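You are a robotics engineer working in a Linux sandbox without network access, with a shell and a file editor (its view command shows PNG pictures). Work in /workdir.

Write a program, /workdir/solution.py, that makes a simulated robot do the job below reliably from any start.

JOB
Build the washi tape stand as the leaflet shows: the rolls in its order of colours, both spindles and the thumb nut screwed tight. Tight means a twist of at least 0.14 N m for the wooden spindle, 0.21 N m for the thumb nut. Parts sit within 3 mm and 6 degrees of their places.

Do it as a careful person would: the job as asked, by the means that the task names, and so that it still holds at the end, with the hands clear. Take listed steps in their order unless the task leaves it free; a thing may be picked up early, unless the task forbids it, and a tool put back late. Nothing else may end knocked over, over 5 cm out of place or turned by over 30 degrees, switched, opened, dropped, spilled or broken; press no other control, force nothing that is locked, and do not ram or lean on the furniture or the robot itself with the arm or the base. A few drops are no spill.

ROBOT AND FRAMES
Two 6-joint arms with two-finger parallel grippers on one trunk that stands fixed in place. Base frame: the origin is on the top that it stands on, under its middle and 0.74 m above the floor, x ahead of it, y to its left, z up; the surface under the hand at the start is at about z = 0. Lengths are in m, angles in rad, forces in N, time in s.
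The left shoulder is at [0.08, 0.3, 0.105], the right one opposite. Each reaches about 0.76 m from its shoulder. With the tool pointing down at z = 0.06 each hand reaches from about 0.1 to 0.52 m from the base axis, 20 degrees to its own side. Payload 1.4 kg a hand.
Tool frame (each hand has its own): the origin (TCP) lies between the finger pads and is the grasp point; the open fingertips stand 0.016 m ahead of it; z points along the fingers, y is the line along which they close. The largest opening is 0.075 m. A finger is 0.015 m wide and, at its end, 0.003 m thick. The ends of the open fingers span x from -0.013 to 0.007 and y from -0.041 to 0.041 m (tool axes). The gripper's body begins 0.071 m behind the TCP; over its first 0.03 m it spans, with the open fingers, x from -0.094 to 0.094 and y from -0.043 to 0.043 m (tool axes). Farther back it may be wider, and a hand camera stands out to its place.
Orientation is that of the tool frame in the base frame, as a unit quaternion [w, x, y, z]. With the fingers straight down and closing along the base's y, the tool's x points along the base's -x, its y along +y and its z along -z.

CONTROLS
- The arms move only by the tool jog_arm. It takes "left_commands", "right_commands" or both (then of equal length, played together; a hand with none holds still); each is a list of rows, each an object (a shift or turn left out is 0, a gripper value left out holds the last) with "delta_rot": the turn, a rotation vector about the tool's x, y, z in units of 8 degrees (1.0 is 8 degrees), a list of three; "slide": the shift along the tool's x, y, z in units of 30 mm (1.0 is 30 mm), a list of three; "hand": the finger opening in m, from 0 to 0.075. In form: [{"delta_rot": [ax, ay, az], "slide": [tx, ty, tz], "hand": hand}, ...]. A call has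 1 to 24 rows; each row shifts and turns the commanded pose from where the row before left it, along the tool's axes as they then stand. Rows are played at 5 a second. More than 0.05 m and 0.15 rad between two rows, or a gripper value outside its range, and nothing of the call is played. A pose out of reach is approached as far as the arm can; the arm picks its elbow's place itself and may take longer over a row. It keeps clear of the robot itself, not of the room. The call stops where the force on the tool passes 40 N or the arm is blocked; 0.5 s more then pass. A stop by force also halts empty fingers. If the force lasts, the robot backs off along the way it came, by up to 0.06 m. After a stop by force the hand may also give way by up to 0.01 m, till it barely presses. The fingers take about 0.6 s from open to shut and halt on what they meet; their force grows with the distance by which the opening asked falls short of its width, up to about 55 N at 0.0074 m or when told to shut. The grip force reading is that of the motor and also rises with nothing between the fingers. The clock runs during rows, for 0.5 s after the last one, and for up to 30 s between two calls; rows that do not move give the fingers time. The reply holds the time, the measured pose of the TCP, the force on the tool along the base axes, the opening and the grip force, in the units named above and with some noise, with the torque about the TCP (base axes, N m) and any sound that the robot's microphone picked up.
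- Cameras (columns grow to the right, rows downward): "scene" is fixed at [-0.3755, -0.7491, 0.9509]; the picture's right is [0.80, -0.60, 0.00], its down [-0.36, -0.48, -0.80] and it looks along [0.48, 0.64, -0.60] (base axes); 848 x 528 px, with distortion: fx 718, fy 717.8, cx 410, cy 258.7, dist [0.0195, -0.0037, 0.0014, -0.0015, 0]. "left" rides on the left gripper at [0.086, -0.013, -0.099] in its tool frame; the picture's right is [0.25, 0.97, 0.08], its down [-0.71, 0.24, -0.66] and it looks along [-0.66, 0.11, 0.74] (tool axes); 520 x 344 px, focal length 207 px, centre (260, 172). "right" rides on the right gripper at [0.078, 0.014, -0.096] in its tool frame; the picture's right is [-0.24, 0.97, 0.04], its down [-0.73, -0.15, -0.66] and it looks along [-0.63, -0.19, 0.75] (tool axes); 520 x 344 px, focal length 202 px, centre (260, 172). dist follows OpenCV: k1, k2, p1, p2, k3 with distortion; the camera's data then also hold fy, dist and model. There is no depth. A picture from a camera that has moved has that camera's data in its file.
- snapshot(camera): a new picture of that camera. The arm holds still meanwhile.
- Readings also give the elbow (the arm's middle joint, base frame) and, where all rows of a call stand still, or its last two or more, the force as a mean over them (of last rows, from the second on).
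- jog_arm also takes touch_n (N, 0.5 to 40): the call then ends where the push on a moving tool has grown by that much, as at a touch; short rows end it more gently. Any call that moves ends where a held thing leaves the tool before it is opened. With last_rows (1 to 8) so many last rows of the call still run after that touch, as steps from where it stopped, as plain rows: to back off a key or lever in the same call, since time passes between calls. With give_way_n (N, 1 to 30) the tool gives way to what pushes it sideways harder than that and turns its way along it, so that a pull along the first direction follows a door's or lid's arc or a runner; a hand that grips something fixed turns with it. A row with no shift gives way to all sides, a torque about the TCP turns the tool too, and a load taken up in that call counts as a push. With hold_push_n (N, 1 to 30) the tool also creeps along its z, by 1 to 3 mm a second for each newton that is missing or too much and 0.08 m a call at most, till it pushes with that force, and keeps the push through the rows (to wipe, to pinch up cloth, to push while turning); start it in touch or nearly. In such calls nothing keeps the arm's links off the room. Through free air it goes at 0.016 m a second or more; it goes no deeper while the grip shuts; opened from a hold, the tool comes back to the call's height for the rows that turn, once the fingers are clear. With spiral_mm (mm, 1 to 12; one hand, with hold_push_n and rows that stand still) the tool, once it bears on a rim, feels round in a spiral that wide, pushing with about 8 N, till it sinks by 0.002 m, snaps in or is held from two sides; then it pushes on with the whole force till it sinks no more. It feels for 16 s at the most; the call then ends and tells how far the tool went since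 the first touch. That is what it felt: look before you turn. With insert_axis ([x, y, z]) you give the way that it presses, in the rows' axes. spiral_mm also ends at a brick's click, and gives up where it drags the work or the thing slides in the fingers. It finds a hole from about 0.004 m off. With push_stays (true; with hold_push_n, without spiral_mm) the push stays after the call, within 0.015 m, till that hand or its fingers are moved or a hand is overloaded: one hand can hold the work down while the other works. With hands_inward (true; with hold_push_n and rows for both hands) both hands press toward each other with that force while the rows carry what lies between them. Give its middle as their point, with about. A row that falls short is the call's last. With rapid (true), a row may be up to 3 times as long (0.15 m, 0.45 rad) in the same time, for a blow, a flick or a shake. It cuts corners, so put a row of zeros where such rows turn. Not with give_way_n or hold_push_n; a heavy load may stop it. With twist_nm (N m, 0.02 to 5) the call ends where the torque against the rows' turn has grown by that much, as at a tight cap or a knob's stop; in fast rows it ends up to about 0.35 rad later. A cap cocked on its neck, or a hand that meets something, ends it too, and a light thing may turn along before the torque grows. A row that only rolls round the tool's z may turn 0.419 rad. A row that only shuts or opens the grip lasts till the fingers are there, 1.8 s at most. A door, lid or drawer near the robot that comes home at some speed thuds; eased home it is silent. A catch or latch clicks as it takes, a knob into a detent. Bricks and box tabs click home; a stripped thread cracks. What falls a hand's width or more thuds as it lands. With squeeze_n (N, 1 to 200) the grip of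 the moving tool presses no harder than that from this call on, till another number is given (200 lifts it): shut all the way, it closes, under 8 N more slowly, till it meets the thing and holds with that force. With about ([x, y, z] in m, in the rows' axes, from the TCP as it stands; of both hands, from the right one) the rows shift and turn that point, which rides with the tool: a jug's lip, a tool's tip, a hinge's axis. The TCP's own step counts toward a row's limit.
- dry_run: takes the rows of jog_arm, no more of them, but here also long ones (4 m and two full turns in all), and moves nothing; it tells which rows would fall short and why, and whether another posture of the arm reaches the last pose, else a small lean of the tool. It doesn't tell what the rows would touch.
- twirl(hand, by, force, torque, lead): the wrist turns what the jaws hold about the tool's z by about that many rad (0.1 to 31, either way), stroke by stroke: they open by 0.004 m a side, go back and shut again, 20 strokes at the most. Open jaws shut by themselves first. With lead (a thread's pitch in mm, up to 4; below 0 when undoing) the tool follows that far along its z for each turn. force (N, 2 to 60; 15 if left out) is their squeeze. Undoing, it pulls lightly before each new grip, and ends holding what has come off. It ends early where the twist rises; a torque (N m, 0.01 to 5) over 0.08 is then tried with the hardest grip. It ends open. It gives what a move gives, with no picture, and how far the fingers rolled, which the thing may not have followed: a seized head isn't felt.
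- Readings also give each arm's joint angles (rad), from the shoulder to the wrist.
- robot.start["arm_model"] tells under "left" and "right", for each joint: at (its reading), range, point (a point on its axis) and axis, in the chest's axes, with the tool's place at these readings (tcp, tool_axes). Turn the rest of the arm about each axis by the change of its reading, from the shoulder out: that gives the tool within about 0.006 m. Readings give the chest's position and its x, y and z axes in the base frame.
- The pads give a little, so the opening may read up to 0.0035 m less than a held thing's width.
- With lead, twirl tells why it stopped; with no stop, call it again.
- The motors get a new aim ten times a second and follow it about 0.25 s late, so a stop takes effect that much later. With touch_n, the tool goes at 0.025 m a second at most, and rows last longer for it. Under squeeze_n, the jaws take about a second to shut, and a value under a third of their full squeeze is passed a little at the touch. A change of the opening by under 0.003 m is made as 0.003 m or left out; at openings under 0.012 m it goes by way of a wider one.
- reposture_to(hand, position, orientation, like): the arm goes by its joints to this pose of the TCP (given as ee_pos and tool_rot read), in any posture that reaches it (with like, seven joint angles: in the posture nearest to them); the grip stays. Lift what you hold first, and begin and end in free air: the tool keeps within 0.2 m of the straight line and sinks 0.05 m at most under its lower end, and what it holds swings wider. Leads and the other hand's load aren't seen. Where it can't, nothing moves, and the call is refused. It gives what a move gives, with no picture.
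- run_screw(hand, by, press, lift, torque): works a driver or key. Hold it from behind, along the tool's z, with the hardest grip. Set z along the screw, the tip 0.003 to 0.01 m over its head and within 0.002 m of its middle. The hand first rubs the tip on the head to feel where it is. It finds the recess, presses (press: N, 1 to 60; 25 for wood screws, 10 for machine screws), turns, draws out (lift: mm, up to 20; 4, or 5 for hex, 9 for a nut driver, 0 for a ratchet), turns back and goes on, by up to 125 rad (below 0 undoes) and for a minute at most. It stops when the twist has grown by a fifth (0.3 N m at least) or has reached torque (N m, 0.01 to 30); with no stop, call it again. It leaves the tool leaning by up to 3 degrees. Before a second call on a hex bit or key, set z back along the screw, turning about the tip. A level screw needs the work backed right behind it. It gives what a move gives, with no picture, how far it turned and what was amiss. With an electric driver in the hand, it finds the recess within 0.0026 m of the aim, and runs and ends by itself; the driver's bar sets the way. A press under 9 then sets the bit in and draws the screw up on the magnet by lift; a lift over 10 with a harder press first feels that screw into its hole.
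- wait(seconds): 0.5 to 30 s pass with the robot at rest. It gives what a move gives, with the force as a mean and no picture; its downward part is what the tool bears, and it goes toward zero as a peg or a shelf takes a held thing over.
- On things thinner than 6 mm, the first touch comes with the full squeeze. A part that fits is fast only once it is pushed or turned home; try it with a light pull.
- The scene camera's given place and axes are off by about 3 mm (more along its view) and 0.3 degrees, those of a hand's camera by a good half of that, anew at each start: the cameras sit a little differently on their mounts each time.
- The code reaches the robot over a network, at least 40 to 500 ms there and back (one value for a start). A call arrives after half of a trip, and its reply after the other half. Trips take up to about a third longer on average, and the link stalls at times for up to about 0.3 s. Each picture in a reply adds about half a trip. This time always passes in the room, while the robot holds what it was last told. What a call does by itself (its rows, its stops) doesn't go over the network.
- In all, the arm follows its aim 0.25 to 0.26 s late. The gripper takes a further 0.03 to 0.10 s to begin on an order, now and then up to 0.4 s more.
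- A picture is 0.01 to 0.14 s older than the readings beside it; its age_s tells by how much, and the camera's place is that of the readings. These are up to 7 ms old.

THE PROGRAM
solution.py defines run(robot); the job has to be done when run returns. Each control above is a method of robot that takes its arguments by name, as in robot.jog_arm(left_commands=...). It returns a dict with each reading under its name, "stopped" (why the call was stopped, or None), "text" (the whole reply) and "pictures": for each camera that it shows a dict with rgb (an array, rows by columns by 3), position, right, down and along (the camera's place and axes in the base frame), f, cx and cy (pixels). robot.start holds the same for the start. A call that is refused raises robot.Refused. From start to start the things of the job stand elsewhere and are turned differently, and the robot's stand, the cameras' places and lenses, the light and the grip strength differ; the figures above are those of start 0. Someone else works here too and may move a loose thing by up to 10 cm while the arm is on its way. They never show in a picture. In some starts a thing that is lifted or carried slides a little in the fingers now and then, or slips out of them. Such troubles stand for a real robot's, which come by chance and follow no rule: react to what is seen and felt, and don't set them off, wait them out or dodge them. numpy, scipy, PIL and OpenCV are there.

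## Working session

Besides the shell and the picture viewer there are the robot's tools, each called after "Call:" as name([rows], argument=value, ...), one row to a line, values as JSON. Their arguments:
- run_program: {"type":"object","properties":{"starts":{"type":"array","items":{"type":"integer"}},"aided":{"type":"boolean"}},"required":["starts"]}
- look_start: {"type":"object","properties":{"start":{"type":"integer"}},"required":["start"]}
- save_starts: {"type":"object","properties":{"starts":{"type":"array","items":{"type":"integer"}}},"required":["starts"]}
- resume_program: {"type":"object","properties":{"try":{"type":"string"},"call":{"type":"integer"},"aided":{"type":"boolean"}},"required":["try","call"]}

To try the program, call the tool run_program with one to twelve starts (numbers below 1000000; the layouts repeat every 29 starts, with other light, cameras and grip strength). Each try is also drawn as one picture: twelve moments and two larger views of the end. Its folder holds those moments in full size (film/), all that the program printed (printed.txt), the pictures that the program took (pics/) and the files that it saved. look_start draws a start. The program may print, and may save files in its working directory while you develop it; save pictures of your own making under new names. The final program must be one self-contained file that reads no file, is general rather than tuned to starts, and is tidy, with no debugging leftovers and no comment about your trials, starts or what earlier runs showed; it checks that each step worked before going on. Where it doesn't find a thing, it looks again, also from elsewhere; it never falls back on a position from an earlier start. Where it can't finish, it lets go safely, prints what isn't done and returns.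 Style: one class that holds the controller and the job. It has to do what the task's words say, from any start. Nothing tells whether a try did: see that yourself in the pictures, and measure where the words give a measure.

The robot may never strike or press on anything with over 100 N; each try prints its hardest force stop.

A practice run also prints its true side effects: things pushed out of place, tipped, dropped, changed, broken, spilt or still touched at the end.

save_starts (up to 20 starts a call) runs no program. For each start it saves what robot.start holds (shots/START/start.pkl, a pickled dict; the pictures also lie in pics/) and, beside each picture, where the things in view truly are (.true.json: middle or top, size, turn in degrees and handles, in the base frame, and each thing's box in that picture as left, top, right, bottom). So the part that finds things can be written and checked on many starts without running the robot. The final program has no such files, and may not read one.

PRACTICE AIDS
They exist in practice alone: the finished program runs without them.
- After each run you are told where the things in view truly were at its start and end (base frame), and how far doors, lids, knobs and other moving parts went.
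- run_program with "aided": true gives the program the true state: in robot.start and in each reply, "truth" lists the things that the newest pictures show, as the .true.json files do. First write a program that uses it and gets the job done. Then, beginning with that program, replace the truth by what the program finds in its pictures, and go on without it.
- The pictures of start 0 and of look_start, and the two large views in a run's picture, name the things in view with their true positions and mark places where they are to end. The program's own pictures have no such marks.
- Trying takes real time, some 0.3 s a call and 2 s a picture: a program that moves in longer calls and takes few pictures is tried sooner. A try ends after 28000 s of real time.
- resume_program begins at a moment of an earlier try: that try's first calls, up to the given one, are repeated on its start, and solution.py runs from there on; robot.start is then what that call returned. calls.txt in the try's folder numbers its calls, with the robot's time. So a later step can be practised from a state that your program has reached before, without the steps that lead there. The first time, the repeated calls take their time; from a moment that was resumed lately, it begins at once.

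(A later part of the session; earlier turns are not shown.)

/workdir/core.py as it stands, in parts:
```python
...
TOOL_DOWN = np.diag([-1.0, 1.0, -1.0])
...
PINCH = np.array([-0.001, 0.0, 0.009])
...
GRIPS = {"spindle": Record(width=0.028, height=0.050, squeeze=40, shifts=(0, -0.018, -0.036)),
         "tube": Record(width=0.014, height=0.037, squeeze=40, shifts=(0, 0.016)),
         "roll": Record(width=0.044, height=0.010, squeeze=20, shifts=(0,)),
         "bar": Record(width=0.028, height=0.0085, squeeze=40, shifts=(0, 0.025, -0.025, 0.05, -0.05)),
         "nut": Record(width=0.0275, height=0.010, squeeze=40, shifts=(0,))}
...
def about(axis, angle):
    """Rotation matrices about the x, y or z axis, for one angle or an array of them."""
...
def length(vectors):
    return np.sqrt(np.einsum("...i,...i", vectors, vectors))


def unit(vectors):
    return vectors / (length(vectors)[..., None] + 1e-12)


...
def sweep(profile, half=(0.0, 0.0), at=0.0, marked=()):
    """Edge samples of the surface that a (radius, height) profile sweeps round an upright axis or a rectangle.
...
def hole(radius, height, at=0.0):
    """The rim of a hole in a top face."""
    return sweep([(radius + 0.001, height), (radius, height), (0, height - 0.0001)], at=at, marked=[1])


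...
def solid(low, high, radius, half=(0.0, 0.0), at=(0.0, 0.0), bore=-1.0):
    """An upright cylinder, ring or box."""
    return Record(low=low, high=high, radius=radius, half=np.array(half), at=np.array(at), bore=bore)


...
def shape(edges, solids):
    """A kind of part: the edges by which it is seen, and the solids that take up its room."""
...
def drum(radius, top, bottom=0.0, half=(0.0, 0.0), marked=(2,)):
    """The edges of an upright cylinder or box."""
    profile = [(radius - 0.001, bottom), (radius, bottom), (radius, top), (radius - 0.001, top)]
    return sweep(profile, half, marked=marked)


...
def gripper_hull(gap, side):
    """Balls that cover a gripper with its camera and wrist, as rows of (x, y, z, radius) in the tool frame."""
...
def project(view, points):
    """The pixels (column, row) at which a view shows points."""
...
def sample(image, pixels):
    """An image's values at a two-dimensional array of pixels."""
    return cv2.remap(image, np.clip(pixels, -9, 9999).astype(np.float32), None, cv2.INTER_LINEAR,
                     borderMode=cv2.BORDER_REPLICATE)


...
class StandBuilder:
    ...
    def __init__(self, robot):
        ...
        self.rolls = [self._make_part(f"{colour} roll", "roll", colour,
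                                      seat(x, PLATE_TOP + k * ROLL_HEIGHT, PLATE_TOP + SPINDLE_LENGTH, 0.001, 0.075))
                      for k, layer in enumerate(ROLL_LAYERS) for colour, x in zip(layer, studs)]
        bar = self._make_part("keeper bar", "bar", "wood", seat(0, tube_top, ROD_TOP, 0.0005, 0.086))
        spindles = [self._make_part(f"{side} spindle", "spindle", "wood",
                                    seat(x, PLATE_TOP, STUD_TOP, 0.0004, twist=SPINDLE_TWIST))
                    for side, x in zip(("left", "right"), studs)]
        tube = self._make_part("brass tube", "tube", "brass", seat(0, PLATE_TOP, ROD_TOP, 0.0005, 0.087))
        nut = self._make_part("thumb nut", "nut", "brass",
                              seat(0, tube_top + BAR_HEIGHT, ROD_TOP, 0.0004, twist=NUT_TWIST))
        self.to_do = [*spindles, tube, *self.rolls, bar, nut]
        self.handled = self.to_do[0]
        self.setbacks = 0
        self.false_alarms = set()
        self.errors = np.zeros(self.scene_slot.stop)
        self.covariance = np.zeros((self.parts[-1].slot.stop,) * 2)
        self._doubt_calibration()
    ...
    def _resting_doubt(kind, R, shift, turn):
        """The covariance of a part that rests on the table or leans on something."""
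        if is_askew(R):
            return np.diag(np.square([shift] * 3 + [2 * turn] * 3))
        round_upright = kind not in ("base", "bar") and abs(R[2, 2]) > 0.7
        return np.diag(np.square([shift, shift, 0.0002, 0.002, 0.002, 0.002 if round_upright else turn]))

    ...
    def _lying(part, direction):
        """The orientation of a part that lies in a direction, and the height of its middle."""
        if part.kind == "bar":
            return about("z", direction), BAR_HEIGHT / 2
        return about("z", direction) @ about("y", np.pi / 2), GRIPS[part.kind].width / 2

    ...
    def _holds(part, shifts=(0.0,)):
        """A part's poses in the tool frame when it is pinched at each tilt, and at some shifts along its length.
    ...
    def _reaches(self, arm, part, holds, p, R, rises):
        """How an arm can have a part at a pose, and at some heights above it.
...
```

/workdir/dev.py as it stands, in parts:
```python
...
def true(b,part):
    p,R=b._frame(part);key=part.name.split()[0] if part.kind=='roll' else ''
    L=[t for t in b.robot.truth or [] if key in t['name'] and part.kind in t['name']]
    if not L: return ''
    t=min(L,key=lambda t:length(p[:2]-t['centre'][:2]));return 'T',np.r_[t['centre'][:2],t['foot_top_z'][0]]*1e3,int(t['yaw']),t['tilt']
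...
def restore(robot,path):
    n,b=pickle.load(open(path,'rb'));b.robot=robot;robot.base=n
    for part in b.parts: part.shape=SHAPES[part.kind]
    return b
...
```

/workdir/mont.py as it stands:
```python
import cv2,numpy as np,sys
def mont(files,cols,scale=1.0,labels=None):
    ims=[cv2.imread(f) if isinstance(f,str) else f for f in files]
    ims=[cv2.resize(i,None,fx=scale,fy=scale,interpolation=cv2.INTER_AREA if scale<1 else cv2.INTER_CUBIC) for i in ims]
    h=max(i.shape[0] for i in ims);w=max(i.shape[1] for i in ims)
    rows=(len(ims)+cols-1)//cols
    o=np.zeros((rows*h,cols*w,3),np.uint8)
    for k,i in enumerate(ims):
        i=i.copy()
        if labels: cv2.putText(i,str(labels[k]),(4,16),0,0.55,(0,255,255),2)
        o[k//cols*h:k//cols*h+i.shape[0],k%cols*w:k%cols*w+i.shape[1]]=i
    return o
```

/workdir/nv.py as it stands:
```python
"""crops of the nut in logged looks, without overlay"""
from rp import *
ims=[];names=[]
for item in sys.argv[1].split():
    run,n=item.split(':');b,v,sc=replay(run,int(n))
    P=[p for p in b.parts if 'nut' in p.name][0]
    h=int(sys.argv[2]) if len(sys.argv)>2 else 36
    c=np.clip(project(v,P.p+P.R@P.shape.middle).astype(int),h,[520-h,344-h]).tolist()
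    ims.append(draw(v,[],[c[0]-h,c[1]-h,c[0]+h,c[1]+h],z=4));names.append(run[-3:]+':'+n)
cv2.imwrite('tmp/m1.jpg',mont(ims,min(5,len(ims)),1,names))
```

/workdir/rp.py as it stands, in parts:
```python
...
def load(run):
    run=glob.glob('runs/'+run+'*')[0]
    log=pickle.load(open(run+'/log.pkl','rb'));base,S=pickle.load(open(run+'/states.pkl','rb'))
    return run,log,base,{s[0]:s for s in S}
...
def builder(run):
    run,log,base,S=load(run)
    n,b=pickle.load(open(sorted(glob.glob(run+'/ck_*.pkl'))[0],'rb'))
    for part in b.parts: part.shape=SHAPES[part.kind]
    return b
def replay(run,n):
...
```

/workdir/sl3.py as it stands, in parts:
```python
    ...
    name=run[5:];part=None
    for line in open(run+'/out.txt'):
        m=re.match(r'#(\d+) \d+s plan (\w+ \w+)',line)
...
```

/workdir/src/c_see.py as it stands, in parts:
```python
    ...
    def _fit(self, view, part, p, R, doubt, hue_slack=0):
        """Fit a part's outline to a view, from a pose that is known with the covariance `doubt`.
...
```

View /workdir/tmp/m1.jpg

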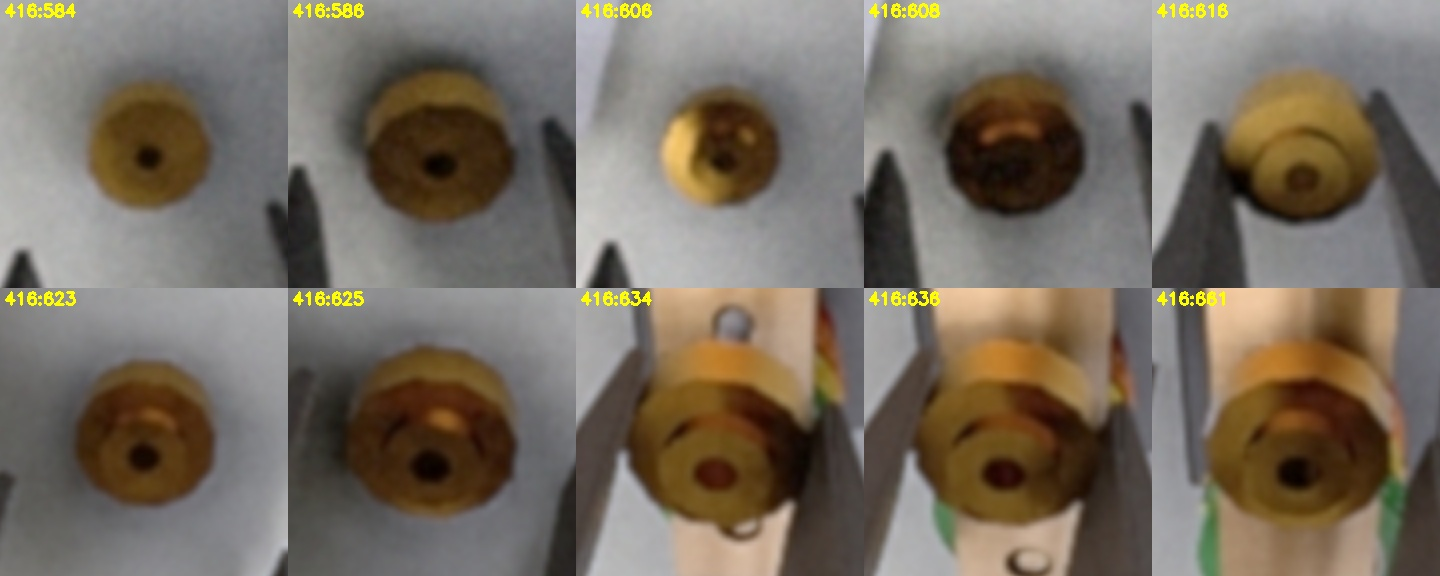

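```bash
cd /workdir && export OMP_NUM_THREADS=1 OPENBLAS_NUM_THREADS=1; python3 - <<'E'
import glob,json,collections
c=collections.Counter()
for f in glob.glob('shots/*/pics/*scene*.true.json')+glob.glob('shots/*/*scene*.true.json'):
    d=json.load(open(f))
    L=d if isinstance(d,list) else d.get('things',d)
    for t in L:
        if 'nut' in t['name']: c[(t['name'],t.get('tilt'))]+=1
print(c)
E
ls runs | tail -60 | tr '\n' ' '
cat > ud.py <<'E'
"""collects close looks at the nut"""
from rp import *
out=[]
for d in sorted(glob.glob('runs/0[23][0-9]_*')):
    run=d[5:]
    if int(run[:3])<26 or not os.path.exists(d+'/states.pkl') or not glob.glob(d+'/ck_*.pkl'): continue
    try: _,log,base,S=load(run)
    except Exception as e: print(run,e); continue
    txt=open(d+'/out.txt').read()
    import re
    m=re.search(r'#(\d+) \d+s == STEP thumb',txt)
    if not m: continue
    n0=int(m.group(1));cnt=0
    for n,s in S.items():
        if n<n0 or 'thumb nut' not in s[4]: continue
        p,R=s[4]['thumb nut']
        if length(p-s[1])>0.24: continue
        T=[t for t in log[n-base][2].get('truth') or [] if 'thumb' in t['name']]
        if not T: continue
        cnt+=1
        if cnt>8 and T[0]['tilt']<90: continue
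        try: b,v,sc=replay(run,n)
        except Exception as e: print(run,n,repr(e)); break
        out.append((run,n,T[0]['tilt']))
pickle.dump(out,open('tmp/ud.pkl','wb'));print(len(out),sum(o[2]>90 for o in out))
E
time python3 ud.py
```

```text
Counter({('thumb nut', 0): 57})
030_start180 030_start185 030_start188 030_start200 030_start201 030_start202 031_start145 031_start149 031_start180 031_start185 031_start188 031_start200 031_start201 031_start202 032_start207 032_start217 032_start222 032_start223 032_start224 032_start225 032_start226 032_start227 034_start207 034_start222 034_start226 035_start222 035_start224 035_start225 035_start226 036_start207 036_start225 036_start230 036_start231 036_start232 036_start304 036_start306 036_start315 037_start240 037_start241 037_start243 037_start245 037_start247 037_start249 037_start250 037_start306 038_start407 038_start408 038_start409 038_start411 038_start412 038_start413 038_start418 038_start421 039_start416 039_start425 039_start426 039_start427 039_start429 039_start430 039_start432 392 53
real	0m23.594s
user	0m16.506s
sys	0m3.039s
```

```bash
cd /workdir && export OMP_NUM_THREADS=1 OPENBLAS_NUM_THREADS=1; cat > ud2.py <<'E'
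from rp import *
L=pickle.load(open('tmp/ud.pkl','rb'))
def mk(rc,marked):
    return shape([sweep([(0.0029,0.001),(0.0029,0),(rc,0),(rc,0.004),(NUT_RADIUS,0.004),(NUT_RADIUS,NUT_HEIGHT),(0.0029,NUT_HEIGHT),(0.0029,0.013)],marked=marked)],[solid(0.004,NUT_HEIGHT,NUT_RADIUS),solid(0,0.004,rc)])
V={'old':SHAPES['nut'],'holes':mk(.0085,[1,4,5,6]),'c80':mk(.008,[1,2,4,5,6]),'c85':mk(.0085,[1,2,4,5,6]),'c90':mk(.009,[1,2,4,5,6])}
res=[]
for run,n,tilt in L:
    b,v,sc=replay(run,n);P=b.parts[-1];row=[]
    if abs(P.R[2,2])<0.8: continue
    for k,s in V.items():
        P.shape=s
        D=np.diag([.002,.002,.002,.02,.02,.02])**2
        f=b._fit(v,P,P.p,P.R,D,9)
        p,R=(f.p,f.R) if f else (P.p,P.R)
        g=b._fit(v,P,p+R[:,2]*0.018,R@about('x',np.pi),D,9)
        row+= [f.score if f else np.nan,g.score if g else np.nan]
    res.append((run,n,tilt,length(P.p-v.p),row))
pickle.dump(res,open('tmp/ud2.pkl','wb'))
A=np.array([r[4] for r in res]);T=np.array([r[2] for r in res])
for i,k in enumerate(V):
    d=A[:,2*i+1]-A[:,2*i]
    for nm,m in (('up',T<30),('down',T>150)):
        print(k,nm,m.sum(),'diff',np.nanpercentile(d[m],[0,2,10,50,90,98,100]),'s',np.nanpercentile(A[m,2*i],[5,50]),np.nanpercentile(A[m,2*i+1],[5,50]))
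E
time python3 ud2.py
```

```text
old up 337 diff [-0.26 -0.13 -0.06  0.08  0.27  0.38  0.46] s [0.56 0.81] [0.7  0.88]
old down 53 diff [-0.37 -0.29 -0.13  0.04  0.12  0.16  0.17] s [0.67 0.79] [0.44 0.83]
holes up 337 diff [-0.53 -0.38 -0.3  -0.25 -0.18 -0.13 -0.07] s [0.59 0.83] [0.39 0.57]
holes down 53 diff [-0.13 -0.13 -0.11 -0.04 -0.    0.06  0.09] s [0.65 0.75] [0.56 0.7 ]
c80 up 337 diff [-0.49 -0.45 -0.34 -0.29 -0.21 -0.16 -0.1 ] s [0.59 0.83] [0.35 0.53]
c80 down 53 diff [-0.16 -0.16 -0.12 -0.04  0.    0.03  0.03] s [0.65 0.75] [0.54 0.72]
c85 up 337 diff [-0.5  -0.44 -0.35 -0.3  -0.22 -0.18 -0.11] s [0.59 0.83] [0.34 0.52]
c85 down 53 diff [-0.19 -0.18 -0.14 -0.07 -0.    0.06  0.07] s [0.65 0.75] [0.54 0.7 ]
c90 up 337 diff [-0.5  -0.41 -0.36 -0.29 -0.21 -0.16 -0.08] s [0.59 0.83] [0.35 0.53]
c90 down 53 diff [-0.2  -0.19 -0.16 -0.11 -0.07  0.03  0.06] s [0.65 0.75] [0.53 0.64]
real	0m49.438s
user	0m45.323s
sys	0m1.093s
```

```bash
cd /workdir && export OMP_NUM_THREADS=1 OPENBLAS_NUM_THREADS=1; cat > ud3.py <<'E'
from rp import *
L=pickle.load(open('tmp/ud.pkl','rb'))
S0=SHAPES['nut']
flip=about('x',np.pi)
S1=shape([drum(NUT_RADIUS,NUT_HEIGHT,0.004,marked=(1,2)),hole(0.0029,NUT_HEIGHT),hole(0.0029,0)@flip],[solid(0.004,NUT_HEIGHT,NUT_RADIUS),solid(0,0.004,0.008)])
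ring=about('z',np.arange(16)*np.pi/8)[...,0]
res=[];ims=[]
for run,n,tilt in L:
    b,v,sc=replay(run,n);P=b.parts[-1];row=[]
    if abs(P.R[2,2])<0.8: continue
    P.shape=S1
    D=np.diag([.002,.002,.002,.02,.02,.02])**2
    f=b._fit(v,P,P.p,P.R,D,9)
    if not f: continue
    p,R=f.p,f.R
    g=b._fit(v,P,p+R[:,2]*0.018,R@flip,D,9)
    row=[f.score,g.score if g else np.nan]
    for h in (0.014,0.018):
        inner,outer=sample(v.image,project(v,p+(h*UP+np.array([.0017,.0041])[:,None,None]*ring)@R.T)).mean(2)
        row.append(np.percentile(1-inner/outer,25))
    res.append((run,n,tilt,length(P.p-v.p),row))
pickle.dump(res,open('tmp/ud2.pkl','wb'))
A=np.array([r[4] for r in res]);T=np.array([r[2] for r in res])
for i,k in enumerate(('fit','ring')):
    d=A[:,2*i+1]-A[:,2*i]
    for nm,m in (('up',T<30),('down',T>150)):
        print(k,nm,m.sum(),'diff',np.nanpercentile(d[m],[0,2,10,50,90,98,100]),'s',np.nanpercentile(A[m,2*i],[5,50,95]),np.nanpercentile(A[m,2*i+1],[5,50,95]))
for r in res:
    if r[2]>150 and (r[1]<700) or r[2]<30 and (r[4][1]>r[4][0] or r[4][3]>r[4][2]-.05): print(r[0],r[1],r[2],'%.2f'%r[3],np.array(r[4]))
E
time python3 ud3.py
```

```text
fit up 332 diff [-0.19 -0.13 -0.09 -0.03  0.01  0.03  0.07] s [0.56 0.81 0.95] [0.54 0.77 0.88]
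fit down 53 diff [-0.09  0.01  0.02  0.07  0.1   0.12  0.12] s [0.67 0.79 0.89] [0.71 0.85 0.96]
ring up 332 diff [-1.49 -1.24 -1.06 -0.75 -0.19  0.33  1.77] s [-0.13  0.74  0.91] [-0.35 -0.1   0.18]
ring down 53 diff [-0.84  0.1   0.5   0.95  1.43  1.69  2.49] s [-0.8  -0.15 -0.01] [0.1  0.81 0.94]
031_start149 541 1 0.14 [0.82 0.83 0.4  0.  ]
031_start185 618 0 0.14 [ 0.78  0.79  0.34 -0.06]
031_start185 624 0 0.14 [0.74 0.75 0.57 0.02]
031_start185 634 0 0.14 [ 0.73  0.76  0.61 -0.07]
031_start188 635 0 0.14 [ 0.82  0.82 -0.49 -0.35]
031_start188 653 0 0.14 [ 0.75  0.76  0.81 -0.01]
031_start201 586 1 0.15 [ 0.72  0.73 -0.92 -0.46]
031_start201 588 2 0.15 [ 0.69  0.69 -0.21 -0.07]
031_start202 544 0 0.15 [ 0.83  0.82 -0.19 -0.14]
031_start202 546 1 0.15 [ 0.83  0.85  0.3  -0.2 ]
031_start202 577 0 0.15 [ 0.83  0.79 -0.13 -0.15]
032_start217 602 1 0.14 [ 0.85  0.86  0.25 -0.13]
032_start217 604 1 0.14 [ 0.86  0.86  0.58 -0.02]
032_start217 627 0 0.15 [ 0.79  0.79  0.62 -0.07]
032_start223 607 1 0.14 [ 0.6   0.61  0.05 -0.15]
032_start224 568 1 0.14 [ 0.72  0.73  0.55 -0.1 ]
032_start226 557 1 0.14 [ 0.59  0.6   0.45 -0.2 ]
032_start226 572 0 0.14 [ 0.74  0.74  0.9  -0.58]
032_start226 577 0 0.14 [ 0.75  0.77  0.76 -0.28]
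032_start226 582 0 0.14 [ 0.77  0.79  0.89 -0.32]
032_start226 587 0 0.14 [ 0.68  0.71  0.78 -0.5 ]
032_start227 573 1 0.14 [1.   1.   0.85 0.83]
032_start227 589 1 0.14 [ 0.72  0.69 -0.74 -0.44]
036_start207 545 5 0.14 [ 0.54  0.53 -1.83 -0.41]
036_start207 546 5 0.15 [ 0.56  0.53 -2.77 -1.2 ]
036_start207 548 1 0.15 [ 0.54  0.52 -2.8  -1.04]
036_start230 603 0 0.14 [ 0.68  0.7   0.82 -0.32]
036_start231 571 1 0.15 [ 0.85  0.86  0.25 -0.07]
036_start304 596 1 0.15 [ 0.7   0.71 -0.01 -0.19]
036_start315 537 1 0.14 [ 0.8   0.81  0.18 -0.23]
036_start315 539 1 0.14 [ 0.77  0.79  0.39 -0.01]
037_start240 673 1 0.13 [ 0.69  0.68 -0.24 -0.1 ]
037_start240 687 0 0.13 [ 0.6   0.63  0.3  -0.25]
037_start240 692 0 0.14 [ 0.65  0.66  0.67 -0.23]
037_start241 642 1 0.14 [ 0.55  0.61  0.04 -0.17]
037_start241 643 0 0.14 [ 0.59  0.65  0.05 -0.07]
037_start241 644 0 0.14 [ 0.48  0.51 -0.13 -0.07]
037_start243 797 0 0.14 [ 0.68  0.62 -1.99 -1.49]
037_start243 799 1 0.14 [0.66 0.66 0.11 0.1 ]
037_start243 810 0 0.14 [ 0.72  0.73  0.65 -0.2 ]
037_start245 671 179 0.14 [ 0.84  0.76 -0.17 -1.01]
037_start245 673 178 0.14 [ 0.72  0.76 -0.2  -0.11]
037_start245 691 180 0.14 [ 0.77  0.79 -0.13  0.85]
037_start306 692 180 0.18 [ 0.86  0.91 -0.01  0.85]
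037_start306 694 180 0.15 [ 0.79  0.88 -0.17  0.89]
038_start409 556 0 0.14 [ 0.57  0.57 -0.47 -0.28]
038_start409 558 1 0.14 [ 0.54  0.61  0.2  -0.13]
038_start409 559 1 0.14 [ 0.53  0.58  0.15 -0.17]
038_start412 568 0 0.14 [ 0.58  0.57 -0.38 -0.34]
038_start412 571 1 0.14 [ 0.53  0.55  0.04 -0.24]
038_start412 572 1 0.14 [ 0.51  0.52 -0.09 -0.3 ]
038_start412 589 0 0.14 [ 0.58  0.62  0.46 -0.1 ]
038_start413 559 1 0.14 [ 0.85  0.85  0.15 -0.11]
038_start413 585 0 0.14 [ 0.81  0.82  0.89 -0.17]
038_start413 590 0 0.14 [ 0.82  0.82  0.72 -0.21]
038_start418 589 0 0.15 [ 0.83  0.83 -0.87 -0.48]
038_start418 591 2 0.15 [ 0.77  0.78 -0.09 -0.06]
038_start418 609 0 0.15 [ 0.74  0.73 -0.13 -0.12]
038_start418 619 0 0.15 [ 0.71  0.72  0.74 -0.13]
039_start416 616 179 0.14 [ 0.74  0.83 -0.01  0.44]
039_start416 634 179 0.14 [ 0.71  0.83 -0.06  0.51]
039_start416 636 179 0.14 [ 0.75  0.87 -0.08  0.72]
039_start416 648 179 0.14 [ 0.73  0.83 -0.01  0.48]
039_start416 650 179 0.14 [ 0.73  0.81 -0.02  0.65]
039_start416 661 180 0.14 [ 0.72  0.78 -0.02  0.73]
039_start416 668 180 0.14 [ 0.67  0.77 -0.09  0.86]
039_start416 678 180 0.14 [0.71 0.83 0.08 0.9 ]
039_start416 684 180 0.14 [ 0.72  0.82 -0.16  0.87]
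039_start416 690 180 0.14 [ 0.7   0.8  -0.08  0.85]
039_start426 618 1 0.15 [ 0.64  0.63 -0.55 -0.15]
039_start426 637 0 0.15 [ 0.66  0.66  0.74 -0.29]
039_start426 647 0 0.15 [ 0.64  0.64  0.77 -0.36]
039_start429 611 1 0.14 [ 0.57  0.6   0.25 -0.11]
039_start429 613 0 0.14 [ 0.49  0.52  0.81 -0.24]
039_start429 614 0 0.14 [ 0.54  0.54  0.76 -0.02]
039_start429 615 0 0.14 [ 0.5   0.54  0.79 -0.27]
039_start429 631 0 0.14 [ 0.79  0.81  0.87 -0.42]
039_start429 638 0 0.14 [ 0.81  0.81  0.87 -0.26]
039_start430 569 0 0.19 [1.   1.   0.62 0.58]
039_start430 571 0 0.16 [1.   1.   0.75 0.7 ]
039_start430 596 1 0.14 [ 0.7   0.69 -0.39 -0.3 ]
039_start430 598 2 0.14 [0.64 0.65 0.11 0.02]
real	0m23.659s
user	0m21.130s
sys	0m1.233s
```

```bash
cd /workdir && export OMP_NUM_THREADS=1 OPENBLAS_NUM_THREADS=1; cat > ud4.py <<'E'
from rp import *
import re
flip=about('x',np.pi)
S1=shape([drum(NUT_RADIUS,NUT_HEIGHT,0.004,marked=(1,2)),hole(0.0029,NUT_HEIGHT),hole(0.0029,0)@flip],[solid(0.004,NUT_HEIGHT,NUT_RADIUS),solid(0,0.004,0.008)])
ring=about('z',np.arange(16)*np.pi/8)[...,0]
res=[]
DOWN={'037_start245':650,'037_start306':655,'039_start416':594}
for d in sorted(glob.glob('runs/0[23][0-9]_*')):
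    run=d[5:]
    if int(run[:3])<26 or not os.path.exists(d+'/states.pkl') or not glob.glob(d+'/ck_*.pkl'): continue
    _,log,base,S=load(run)
    txt=open(d+'/out.txt').read()
    m=re.search(r'#(\d+) \d+s DROPPING thumb',txt)
    n1=int(m.group(1)) if m and run in DOWN else DOWN.get(run,1e9)
    for n,s in S.items():
        if 'thumb nut' not in s[4]: continue
        p,R=s[4]['thumb nut']
        if length(p-s[1])>0.3 or abs(p[2])>0.002 or R[2,2]<.9 or s[6].get('thumb nut',0)<0.5: continue
        try: b,v,sc=replay(run,n)
        except Exception as e: break
        P=b.parts[-1];P.shape=S1
        f=b._fit(v,P,P.p,P.R,b._resting_doubt('nut',R,.002,.03),9)
        if not f: continue
        row=[f.score,f.share,length(p-s[1]),np.degrees(np.arccos(unit(s[1]-p)[2]))]
        for h in (0.014,0.018):
            inner,outer=sample(v.image,project(v,f.p+(h*UP+np.array([.002,.0038])[:,None,None]*ring))).mean(2)
            row.append(np.mean(1-inner/outer))
        res.append((run,n,n>n1,row))
A=np.array([r[3] for r in res]);T=np.array([r[2] for r in res])
for lo,hi in((0,.2),(.2,.3)):
  for nm,m in (('up',~T),('down',T)):
    m=m&(A[:,2]>lo)&(A[:,2]<hi)
    if m.any(): print(lo,nm,m.sum(),np.percentile(A[m,5]-A[m,4],[0,10,50,90,98,100]))
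for r in res:
    if r[2] or r[3][5]-r[3][4]>-.05: print(r[0],r[1],r[2],np.array(r[3]))
E
time python3 ud4.py
```

```text
0 up 317 [-2.7  -1.05 -0.58 -0.21  0.43  1.1 ]
0 down 6 [0.12 0.26 0.52 0.81 0.95 0.98]
0.2 up 921 [-2.07 -1.08 -0.54 -0.17  0.01  0.19]
031_start185 390 False [ 0.89  0.29  0.23 12.79  0.01 -0.  ]
031_start185 392 False [ 0.89  0.29  0.21 13.34 -0.    0.  ]
031_start200 385 False [ 0.88  0.26  0.29 56.99  0.01  0.  ]
032_start217 216 False [ 0.71  0.43  0.26 76.46  0.02  0.01]
032_start217 253 False [ 0.81  0.5   0.23 39.44  0.52  0.63]
032_start217 259 False [ 0.81  0.44  0.23 39.96  0.06  0.04]
032_start217 264 False [ 0.8   0.42  0.23 40.35 -0.   -0.  ]
032_start217 269 False [ 0.8   0.42  0.23 40.29  0.    0.01]
032_start217 274 False [ 0.81  0.41  0.23 40.35 -0.01 -0.02]
032_start217 280 False [ 0.8   0.38  0.23 40.48  0.01 -0.  ]
032_start217 286 False [ 0.79  0.38  0.23 40.84 -0.    0.  ]
032_start217 292 False [ 0.82  0.38  0.23 40.78 -0.    0.01]
032_start217 298 False [ 0.8   0.41  0.23 40.83 -0.01 -0.  ]
032_start217 304 False [ 0.81  0.36  0.23 40.99  0.   -0.  ]
032_start217 310 False [ 0.81  0.36  0.23 40.82 -0.01 -0.01]
032_start217 433 False [ 0.9   0.27  0.22 47.06  0.03  0.01]
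032_start222 389 False [ 0.96  0.27  0.28 41.36  0.    0.06]
032_start222 442 False [ 0.94  0.29  0.28 41.32  0.02  0.02]
032_start222 454 False [ 0.96  0.31  0.27 41.65 -0.01  0.02]
032_start222 533 False [ 0.96  0.29  0.28 41.46 -0.01  0.01]
032_start222 544 False [ 0.96  0.3   0.28 41.93  0.03  0.  ]
032_start223 97 False [ 0.82  0.26  0.2  28.96  0.    0.  ]
032_start223 112 False [ 0.92  0.28  0.2  29.69  0.   -0.  ]
032_start224 176 False [ 0.82  0.39  0.26 58.9   0.    0.  ]
032_start224 457 False [ 1.    0.45  0.25 53.57  0.28  0.37]
032_start226 396 False [ 0.92  0.5   0.25 61.24  0.19  0.2 ]
032_start227 565 False [0.98 1.   0.19 7.02 0.87 0.82]
034_start207 275 False [ 0.72  0.28  0.18 28.35  0.01  0.  ]
034_start222 368 False [ 0.96  0.34  0.19 25.15  0.   -0.  ]
034_start222 425 False [ 0.5   1.    0.28 54.57  0.06  0.05]
034_start222 433 False [ 0.94  0.37  0.19 51.11  0.   -0.  ]
034_start226 296 False [ 0.8   0.34  0.24 54.82  0.01 -0.02]
034_start226 399 False [ 0.8   0.28  0.13 47.93 -0.01  0.01]
035_start222 115 False [ 0.96  0.29  0.24 78.69  0.02  0.02]
035_start222 122 False [ 0.89  0.29  0.24 73.4   0.01  0.03]
035_start222 682 False [ 0.76  0.86  0.17 30.94  0.16  0.74]
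035_start222 684 False [ 0.68  0.81  0.15 36.97  0.02  0.78]
035_start224 93 False [ 0.82  0.35  0.26 60.13  0.   -0.  ]
035_start224 571 False [ 0.72  1.    0.17 31.55  0.19  0.6 ]
035_start224 573 False [ 0.75  1.    0.15 38.68 -0.1   0.63]
035_start225 80 False [ 0.87  0.98  0.28 74.62  0.06  0.04]
035_start225 82 False [ 0.73  0.54  0.27 80.65  0.01 -0.04]
035_start225 397 False [ 0.95  0.28  0.2  44.18  0.19  0.16]
035_start225 512 False [ 0.95  0.25  0.27 55.13  0.05  0.01]
035_start225 556 False [ 0.73  1.    0.17 42.42 -0.5   0.6 ]
035_start225 558 False [ 0.58  1.    0.15 51.24 -0.26  0.54]
035_start226 648 False [ 0.74  1.    0.18 28.44  0.27  0.7 ]
035_start226 650 False [ 0.75  1.    0.16 34.19  0.21  0.77]
036_start230 197 False [ 0.83  1.    0.25 79.46  0.13  0.18]
036_start232 209 False [ 0.93  0.35  0.22 52.04  0.   -0.02]
036_start304 431 False [ 0.97  0.29  0.26 30.05  0.    0.  ]
036_start304 433 False [ 0.94  0.29  0.25 31.39 -0.01  0.01]
036_start304 445 False [ 0.92  0.26  0.2  40.78  0.   -0.  ]
036_start304 448 False [ 0.88  0.25  0.26 30.7   0.    0.02]
036_start306 202 False [ 0.94  0.32  0.26 47.1  -0.02 -0.  ]
036_start306 223 False [ 0.91  0.31  0.25 48.72 -0.01 -0.05]
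036_start306 238 False [ 0.94  0.31  0.25 48.91 -0.02 -0.05]
036_start306 244 False [ 0.9   0.26  0.25 48.94 -0.   -0.01]
036_start315 58 False [ 0.95  0.26  0.18 27.04 -0.03 -0.02]
037_start240 577 False [ 0.94  0.33  0.18 36.37 -0.   -0.  ]
037_start241 49 False [ 0.78  1.    0.27 79.86  0.03 -0.  ]
037_start241 434 False [ 0.9   0.31  0.23 40.59 -0.07 -0.09]
037_start243 52 False [ 0.91  0.96  0.28 72.75  0.05  0.  ]
037_start243 55 False [ 0.84  0.53  0.27 79.47  0.04  0.  ]
037_start245 498 False [ 0.75  0.38  0.18 11.49  0.04  0.01]
037_start249 390 False [ 0.9   0.36  0.28 45.52  0.05  0.02]
037_start249 458 False [ 0.9   0.28  0.26 39.21  0.    0.02]
037_start249 479 False [ 0.92  0.35  0.28 45.13  0.06  0.02]
037_start249 484 False [ 0.95  0.28  0.25 52.69  0.02  0.07]
037_start306 202 False [ 0.95  0.37  0.26 46.99  0.01 -0.  ]
037_start306 223 False [ 0.93  0.26  0.25 48.96 -0.01 -0.01]
037_start306 248 False [ 0.9   0.28  0.26 49.24  0.   -0.03]
037_start306 692 True [ 0.84  1.    0.18 29.45  0.21  0.83]
037_start306 694 True [ 0.83  1.    0.15 37.58 -0.12  0.86]
038_start407 210 False [ 0.74  1.    0.27 81.47  0.02 -0.  ]
038_start409 272 False [ 0.96  0.35  0.28 59.93  0.01  0.  ]
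038_start409 296 False [ 0.96  0.29  0.25 53.45 -0.05  0.  ]
038_start411 341 False [ 0.8   0.27  0.23 18.6  -0.01 -0.01]
038_start421 522 False [ 0.99  0.41  0.26 49.68  0.   -0.  ]
039_start416 606 True [ 0.87  1.    0.19 21.76  0.36  0.48]
039_start416 608 True [ 0.73  1.    0.16 27.69 -0.08  0.34]
039_start416 623 True [ 0.89  1.    0.18 26.67  0.31  0.71]
039_start416 625 True [ 0.85  1.    0.15 32.79  0.15  0.8 ]
039_start425 58 False [ 0.76  0.36  0.22 15.09 -0.   -0.  ]
039_start425 67 False [ 0.96  0.3   0.22 38.43 -0.15  0.05]
039_start425 414 False [ 0.82  0.32  0.22 55.39 -0.    0.  ]
039_start427 706 False [ 0.84  0.36  0.29 57.8   0.   -0.  ]
039_start430 569 False [1.   1.   0.19 2.22 0.53 0.53]
039_start430 571 False [1.   1.   0.16 3.12 0.66 0.65]
real	0m53.273s
user	0m48.708s
sys	0m1.716s
```

```bash
cd /workdir && export OMP_NUM_THREADS=1 OPENBLAS_NUM_THREADS=1; ls runs/039_start416/ck_* runs/037_start306/ck_* | tr '\n' ' '; cat > ud5.py <<'E'
from dev import *
import glob
class R0: n=0;last={'time':0}
core.TILTS=np.radians(np.outer([0,7,14,21,28,35,45,52,60,70,80,90,100,115,128,135,142],[1,-1]).ravel()[1:])
GRIPS['nut'].shifts=(0,-0.004)
b=restore(R0(),'runs/039_start416/ck_581.pkl');P=b.parts[-1]
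holds=b._holds(P,GRIPS['nut'].shifts)
T=np.degrees(core.TILTS).round().astype(int)
for name,(R,h) in dict(up=(np.eye(3),0),down=(about('x',np.pi),.014),**{'edge%d'%k:(b._lying(P,k*np.pi/3+.5)[0],.0137) for k in range(6)}).items():
    for arm in b.arms.values():
        c=b._reaches(arm,P,holds,np.array([.22,-.01,h]),R,(0,.035)).cost.min(1).reshape(2,-1)
        print(name,arm.name,[sorted(T[np.isfinite(x)].tolist()) for x in c])
E
python3 ud5.py
```

```text
runs/037_start306/ck_1036.pkl runs/037_start306/ck_170.pkl runs/037_start306/ck_29.pkl runs/037_start306/ck_291.pkl runs/037_start306/ck_308.pkl runs/037_start306/ck_361.pkl runs/037_start306/ck_385.pkl runs/037_start306/ck_413.pkl runs/037_start306/ck_443.pkl runs/037_start306/ck_471.pkl runs/037_start306/ck_494.pkl runs/037_start306/ck_546.pkl runs/037_start306/ck_572.pkl runs/037_start306/ck_594.pkl runs/037_start306/ck_622.pkl runs/037_start306/ck_654.pkl runs/039_start416/ck_188.pkl runs/039_start416/ck_28.pkl runs/039_start416/ck_310.pkl runs/039_start416/ck_343.pkl runs/039_start416/ck_368.pkl runs/039_start416/ck_389.pkl runs/039_start416/ck_419.pkl runs/039_start416/ck_445.pkl runs/039_start416/ck_472.pkl runs/039_start416/ck_496.pkl runs/039_start416/ck_528.pkl runs/039_start416/ck_551.pkl runs/039_start416/ck_581.pkl up left [[-45, -35, -28, -21, -14, -7, 0, 7, 14, 21, 28, 35], []]
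up right [[-45, -35, -28, -21, -14, -7, 0, 7, 14, 21, 28, 35], []]
down left [[], [-142]]
down right [[], [-142]]
edge0 left [[-135, -128, -115, -100, -90, 90, 100, 115, 128], [-135, -128, -115, -100, -90, 90, 100, 115, 128]]
edge0 right [[-135, -128, -115, -100, -90], [-135, -128, -115, -100, -90]]
edge1 left [[45, 52, 60, 70, 80, 90, 100], [45, 52, 60, 70, 80, 90, 100]]
edge1 right [[-135, -128, -115, -100, -90, -80], [-135, -128, -115, -100, -90, -80]]
edge2 left [[45, 52, 60, 70, 80, 90, 100], [45, 52, 60, 70, 80, 90, 100]]
edge2 right [[-135, -128, -115, -100, -90, -80, -70, -60, -52, 45, 52, 60, 70, 80, 90, 100, 115, 128], [-135, -128, -115, -100, -90, -80, -70, -60, -52, 45, 52, 60, 70, 80, 90, 100, 115, 128]]
edge3 left [[-100, -90, -80, -70, -60, -52, 45, 52, 60, 70, 80, 90, 100], [-100, -90, -80, -70, -60, -52, 45, 52, 60, 70, 80, 90, 100]]
edge3 right [[45, 52, 60, 70, 80, 90, 100], [45, 52, 60, 70, 80, 90, 100]]
edge4 left [[-135, -128, -115, -100, -90, -80], [-135, -128, -115, -100, -90, -80]]
edge4 right [[45, 52, 60, 70, 80, 90, 100], [45, 52, 60, 70, 80, 90, 100]]
edge5 left [[-135, -128, -115, -100, -90, -80], [-135, -128, -115, -100, -90, -80]]
edge5 right [[-135, -128, -115, -100, -90, -80, -70, -60, -52, 45, 52, 60, 70, 80, 90, 100, 115, 128], [-135, -128, -115, -100, -90, -80, -70, -60, -52, 45, 52, 60, 70, 80, 90, 100, 115, 128]]
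```

```bash
cd /workdir && grep -H "MOUNTED thumb" runs/0[23]*/out.txt | sed -E 's/.*runs\/([^/]*).*\(T (\[[^]]*\]) (-?[0-9]+) ([0-9]+)\) \(T.*/\1 \4/' | awk '$2>5' | cut -c1-150; echo; grep -l "DROPPING thumb" runs/*/out.txt | tr '\n' ' '; echo; for f in runs/0[23]*/out.txt; do awk -v f=$f '/STEP thumb/{s=1} s&&/SETBACK/&&!/practice/{print f, $0}' $f | cut -c1-190; done; echo; grep -H "MOUNTED" runs/0[3]*/out.txt | grep -v "roll\|thumb" | sed -E 's/.*runs\/([^/]*).*MOUNTED ([a-z]+ [a-z]+).*\(T (\[[^]]*\]) (-?[0-9]+) ([0-9]+)\) \(T.*/\1 \5 \2/' | awk '$2>5' | cut -c1-100 | head
```

```text
037_start245 180
037_start306 180
039_start416 180

runs/037_start240/out.txt runs/037_start241/out.txt runs/037_start243/out.txt runs/037_start245/out.txt runs/037_start249/out.txt runs/037_start250/out.txt runs/037_start306/out.txt 
runs/021_start163/out.txt #650 1059s SETBACK RuntimeError('the left arm was stopped: stopped in row 1 (left hand): the held thing left the tool; the commanded pose is now the measured one')
runs/021_start169/out.txt #552 868s SETBACK RuntimeError("the left arm would meet the robot's body")
runs/021_start169/out.txt #554 870s SETBACK RuntimeError("the left arm would meet the robot's body")
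runs/021_start169/out.txt #569 890s SETBACK RuntimeError("the left arm would meet the robot's body")
runs/021_start169/out.txt #583 907s SETBACK RuntimeError("the left arm would meet the robot's body")
runs/031_start201/out.txt #558 922s SETBACK RuntimeError('the thumb nut sits badly in the jaws')
runs/037_start306/out.txt #1034 1537s SETBACK RuntimeError('the thumb nut does not get tight')
runs/039_start416/out.txt #594 805s SETBACK RuntimeError('the right arm was stopped: stopped in row 3 (right hand): the held thing left the tool; the commanded pose is now the measured one')
runs/039_start416/out.txt #710 1033s SETBACK RuntimeError('the jaws missed the thumb nut')
runs/039_start416/out.txt #726 1055s SETBACK RuntimeError('the jaws missed the thumb nut')
runs/039_start416/out.txt #742 1074s SETBACK RuntimeError('the jaws missed the thumb nut')
runs/039_start416/out.txt #759 1100s SETBACK RuntimeError('the jaws missed the thumb nut')

037_start247 180 brass tube
037_start250 180 brass tube
037_start306 179 brass tube
```

```bash
cd /workdir && export OMP_NUM_THREADS=1 OPENBLAS_NUM_THREADS=1; for r in 222 224 225 226; do grep -h "DROPP\|MOUNTED thumb" runs/035_start$r/out.txt | cut -c1-130; tail -2 runs/035_start$r/out.txt | cut -c1-200; done; python3 nv.py "035_start222:682 035_start222:684 035_start224:571 035_start224:573 035_start225:556 035_start225:558 035_start226:648 035_start226:650 039_start430:569 032_start227:565"
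```

```text
#42 97s DROPPED left spindle [354.4 -89.9 48.4]
#86 185s DROPPED right spindle [252.9 33.0 50.8]
#157 326s DROPPED red roll [355.8 110.7 46.5]
#196 390s DROPPED teal roll [222.3 132.4 28.8]
#233 449s DROPPED orange roll [223.2 -113.4 27.9]
#276 527s DROPPED blue roll [254.2 -109.0 39.6]
#318 602s DROPPED yellow roll [384.0 20.1 36.6]
#385 746s DROPPED purple roll [268.8 113.0 43.5]
#430 827s DROPPED green roll [401.7 159.5 28.4]
#472 887s DROPPED pink roll [357.3 88.9 31.3]
#509 952s DROPPED keeper bar [418.4 30.2 33.3]
#551 1020s DROPPED thumb nut [268.8 36.6 42.0]
#695 1386s OK thumb nut 2 True (T [137.0 -60.0 -3.0] 131 180)
MEM 440 CPU 392
#43 116s DROPPED left spindle [383.2 272.9 47.2]
#103 264s DROPPED right spindle [300.9 183.2 51.3]
#156 369s DROPPED red roll [169.9 80.2 39.7]
#200 450s DROPPED teal roll [173.1 84.0 32.2]
#241 527s DROPPED orange roll [228.0 85.8 29.3]
#284 615s DROPPED blue roll [349.3 -93.9 32.2]
#323 689s DROPPED yellow roll [285.4 86.4 42.1]
#389 848s DROPPED purple roll [259.7 76.8 32.2]
#428 914s DROPPED green roll [255.7 168.3 30.7]
#468 983s DROPPED pink roll [298.8 -133.8 42.6]
#507 1055s DROPPED keeper bar [185.7 94.4 30.9]
#550 1133s DROPPED thumb nut [197.3 -7.2 38.8]
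#585 1212s OK thumb nut 1 True (T [379.0 221.0 -7.0] -147 180)
MEM 331 CPU 228
#68 154s DROPPED left spindle [328.0 266.6 48.8]
#111 241s DROPPED right spindle [235.4 -92.2 55.1]
#166 345s DROPPED red roll [230.2 -62.9 43.4]
#205 408s DROPPED teal roll [442.0 -28.5 44.8]
#258 507s DROPPED orange roll [458.3 62.4 29.4]
#297 575s DROPPED blue roll [424.9 58.7 44.8]
#336 633s DROPPED yellow roll [381.9 -42.3 42.6]
#383 710s DROPPED purple roll [256.7 128.5 37.7]
#422 769s DROPPED green roll [315.9 216.2 33.2]
#461 828s DROPPED pink roll [213.0 85.7 43.9]
#544 943s DROPPED thumb nut [366.7 -24.6 31.6]
#572 990s OK thumb nut 1 True (T [422.0 139.0 -9.0] -55 179)
MEM 391 CPU 203
#39 103s DROPPED left spindle [321.0 133.8 61.0]
#80 192s DROPPED right spindle [443.6 318.8 47.4]
#155 323s DROPPED red roll [424.5 288.8 27.8]
#196 386s DROPPED teal roll [315.4 84.8 32.1]
#236 450s DROPPED orange roll [135.0 105.3 38.6]
#274 513s DROPPED blue roll [275.9 4.5 41.6]
#315 576s DROPPED yellow roll [347.9 82.4 34.6]
#358 654s DROPPED purple roll [419.7 282.9 25.3]
#399 715s DROPPED green roll [314.6 -10.9 33.5]
#439 775s DROPPED pink roll [132.5 37.7 40.0]
#526 908s DROPPED keeper bar [263.6 -28.3 45.0]
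#608 1089s DROPPED thumb nut [291.5 -0.2 36.4]
#664 1215s OK thumb nut 1 True (T [158.0 -165.0 -8.0] -91 179)
MEM 361 CPU 292
```

View /workdir/tmp/m1.jpg

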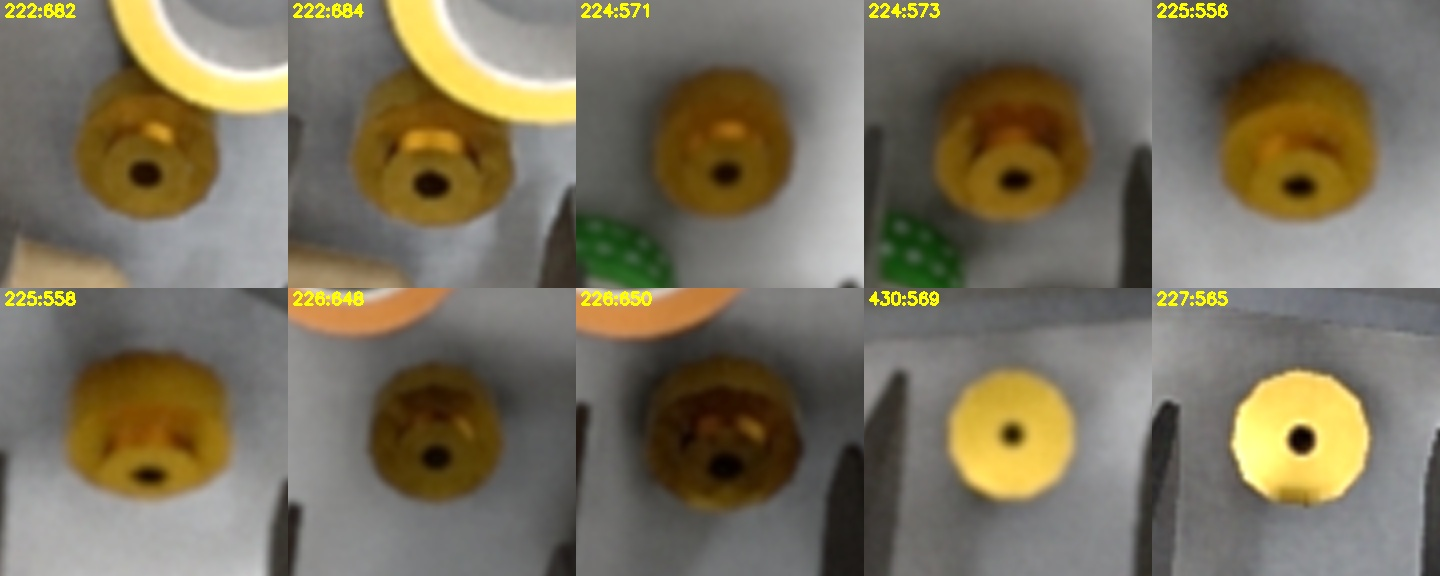

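```bash
cd /workdir && export OMP_NUM_THREADS=1 OPENBLAS_NUM_THREADS=1; python3 - <<'E'
from dev import *
B=gripper_hull(.04,1)
for t in [-56,-54,-52,-50,-48,-45,-40,-35,0,35,38,40,42,45,48]:
    R=about('y',np.radians(t))@TOOL_DOWN
    z=((B[:,:3]-PINCH)@R.T)[:,2]-B[:,3];k=z.argmin()
    print(t,'%.1f'%(z.min()*1e3),B[k]*1e3)
E
```

```text
-56 -36.2 [ 94. -26. -94.  15.]
-54 -31.3 [ 94. -26. -94.  15.]
-52 -26.4 [ 94. -26. -94.  15.]
-50 -21.6 [ 94. -26. -94.  15.]
-48 -16.7 [ 94. -26. -94.  15.]
-45 -9.9 [ 6. 20. 16.  0.]
-40 -9.9 [ 6. 20. 16.  0.]
-35 -9.7 [ 6. 20. 16.  0.]
0 -7.0 [-5. 20. 16.  0.]
35 -8.0 [-5. 20. 16.  0.]
38 -8.2 [-90.4  20.  -54.    2.8]
40 -12.0 [-90.4  20.  -54.    2.8]
42 -15.8 [-90.4  20.  -54.    2.8]
45 -21.5 [-90.4  20.  -54.    2.8]
48 -27.1 [-90.4  20.  -54.    2.8]
```

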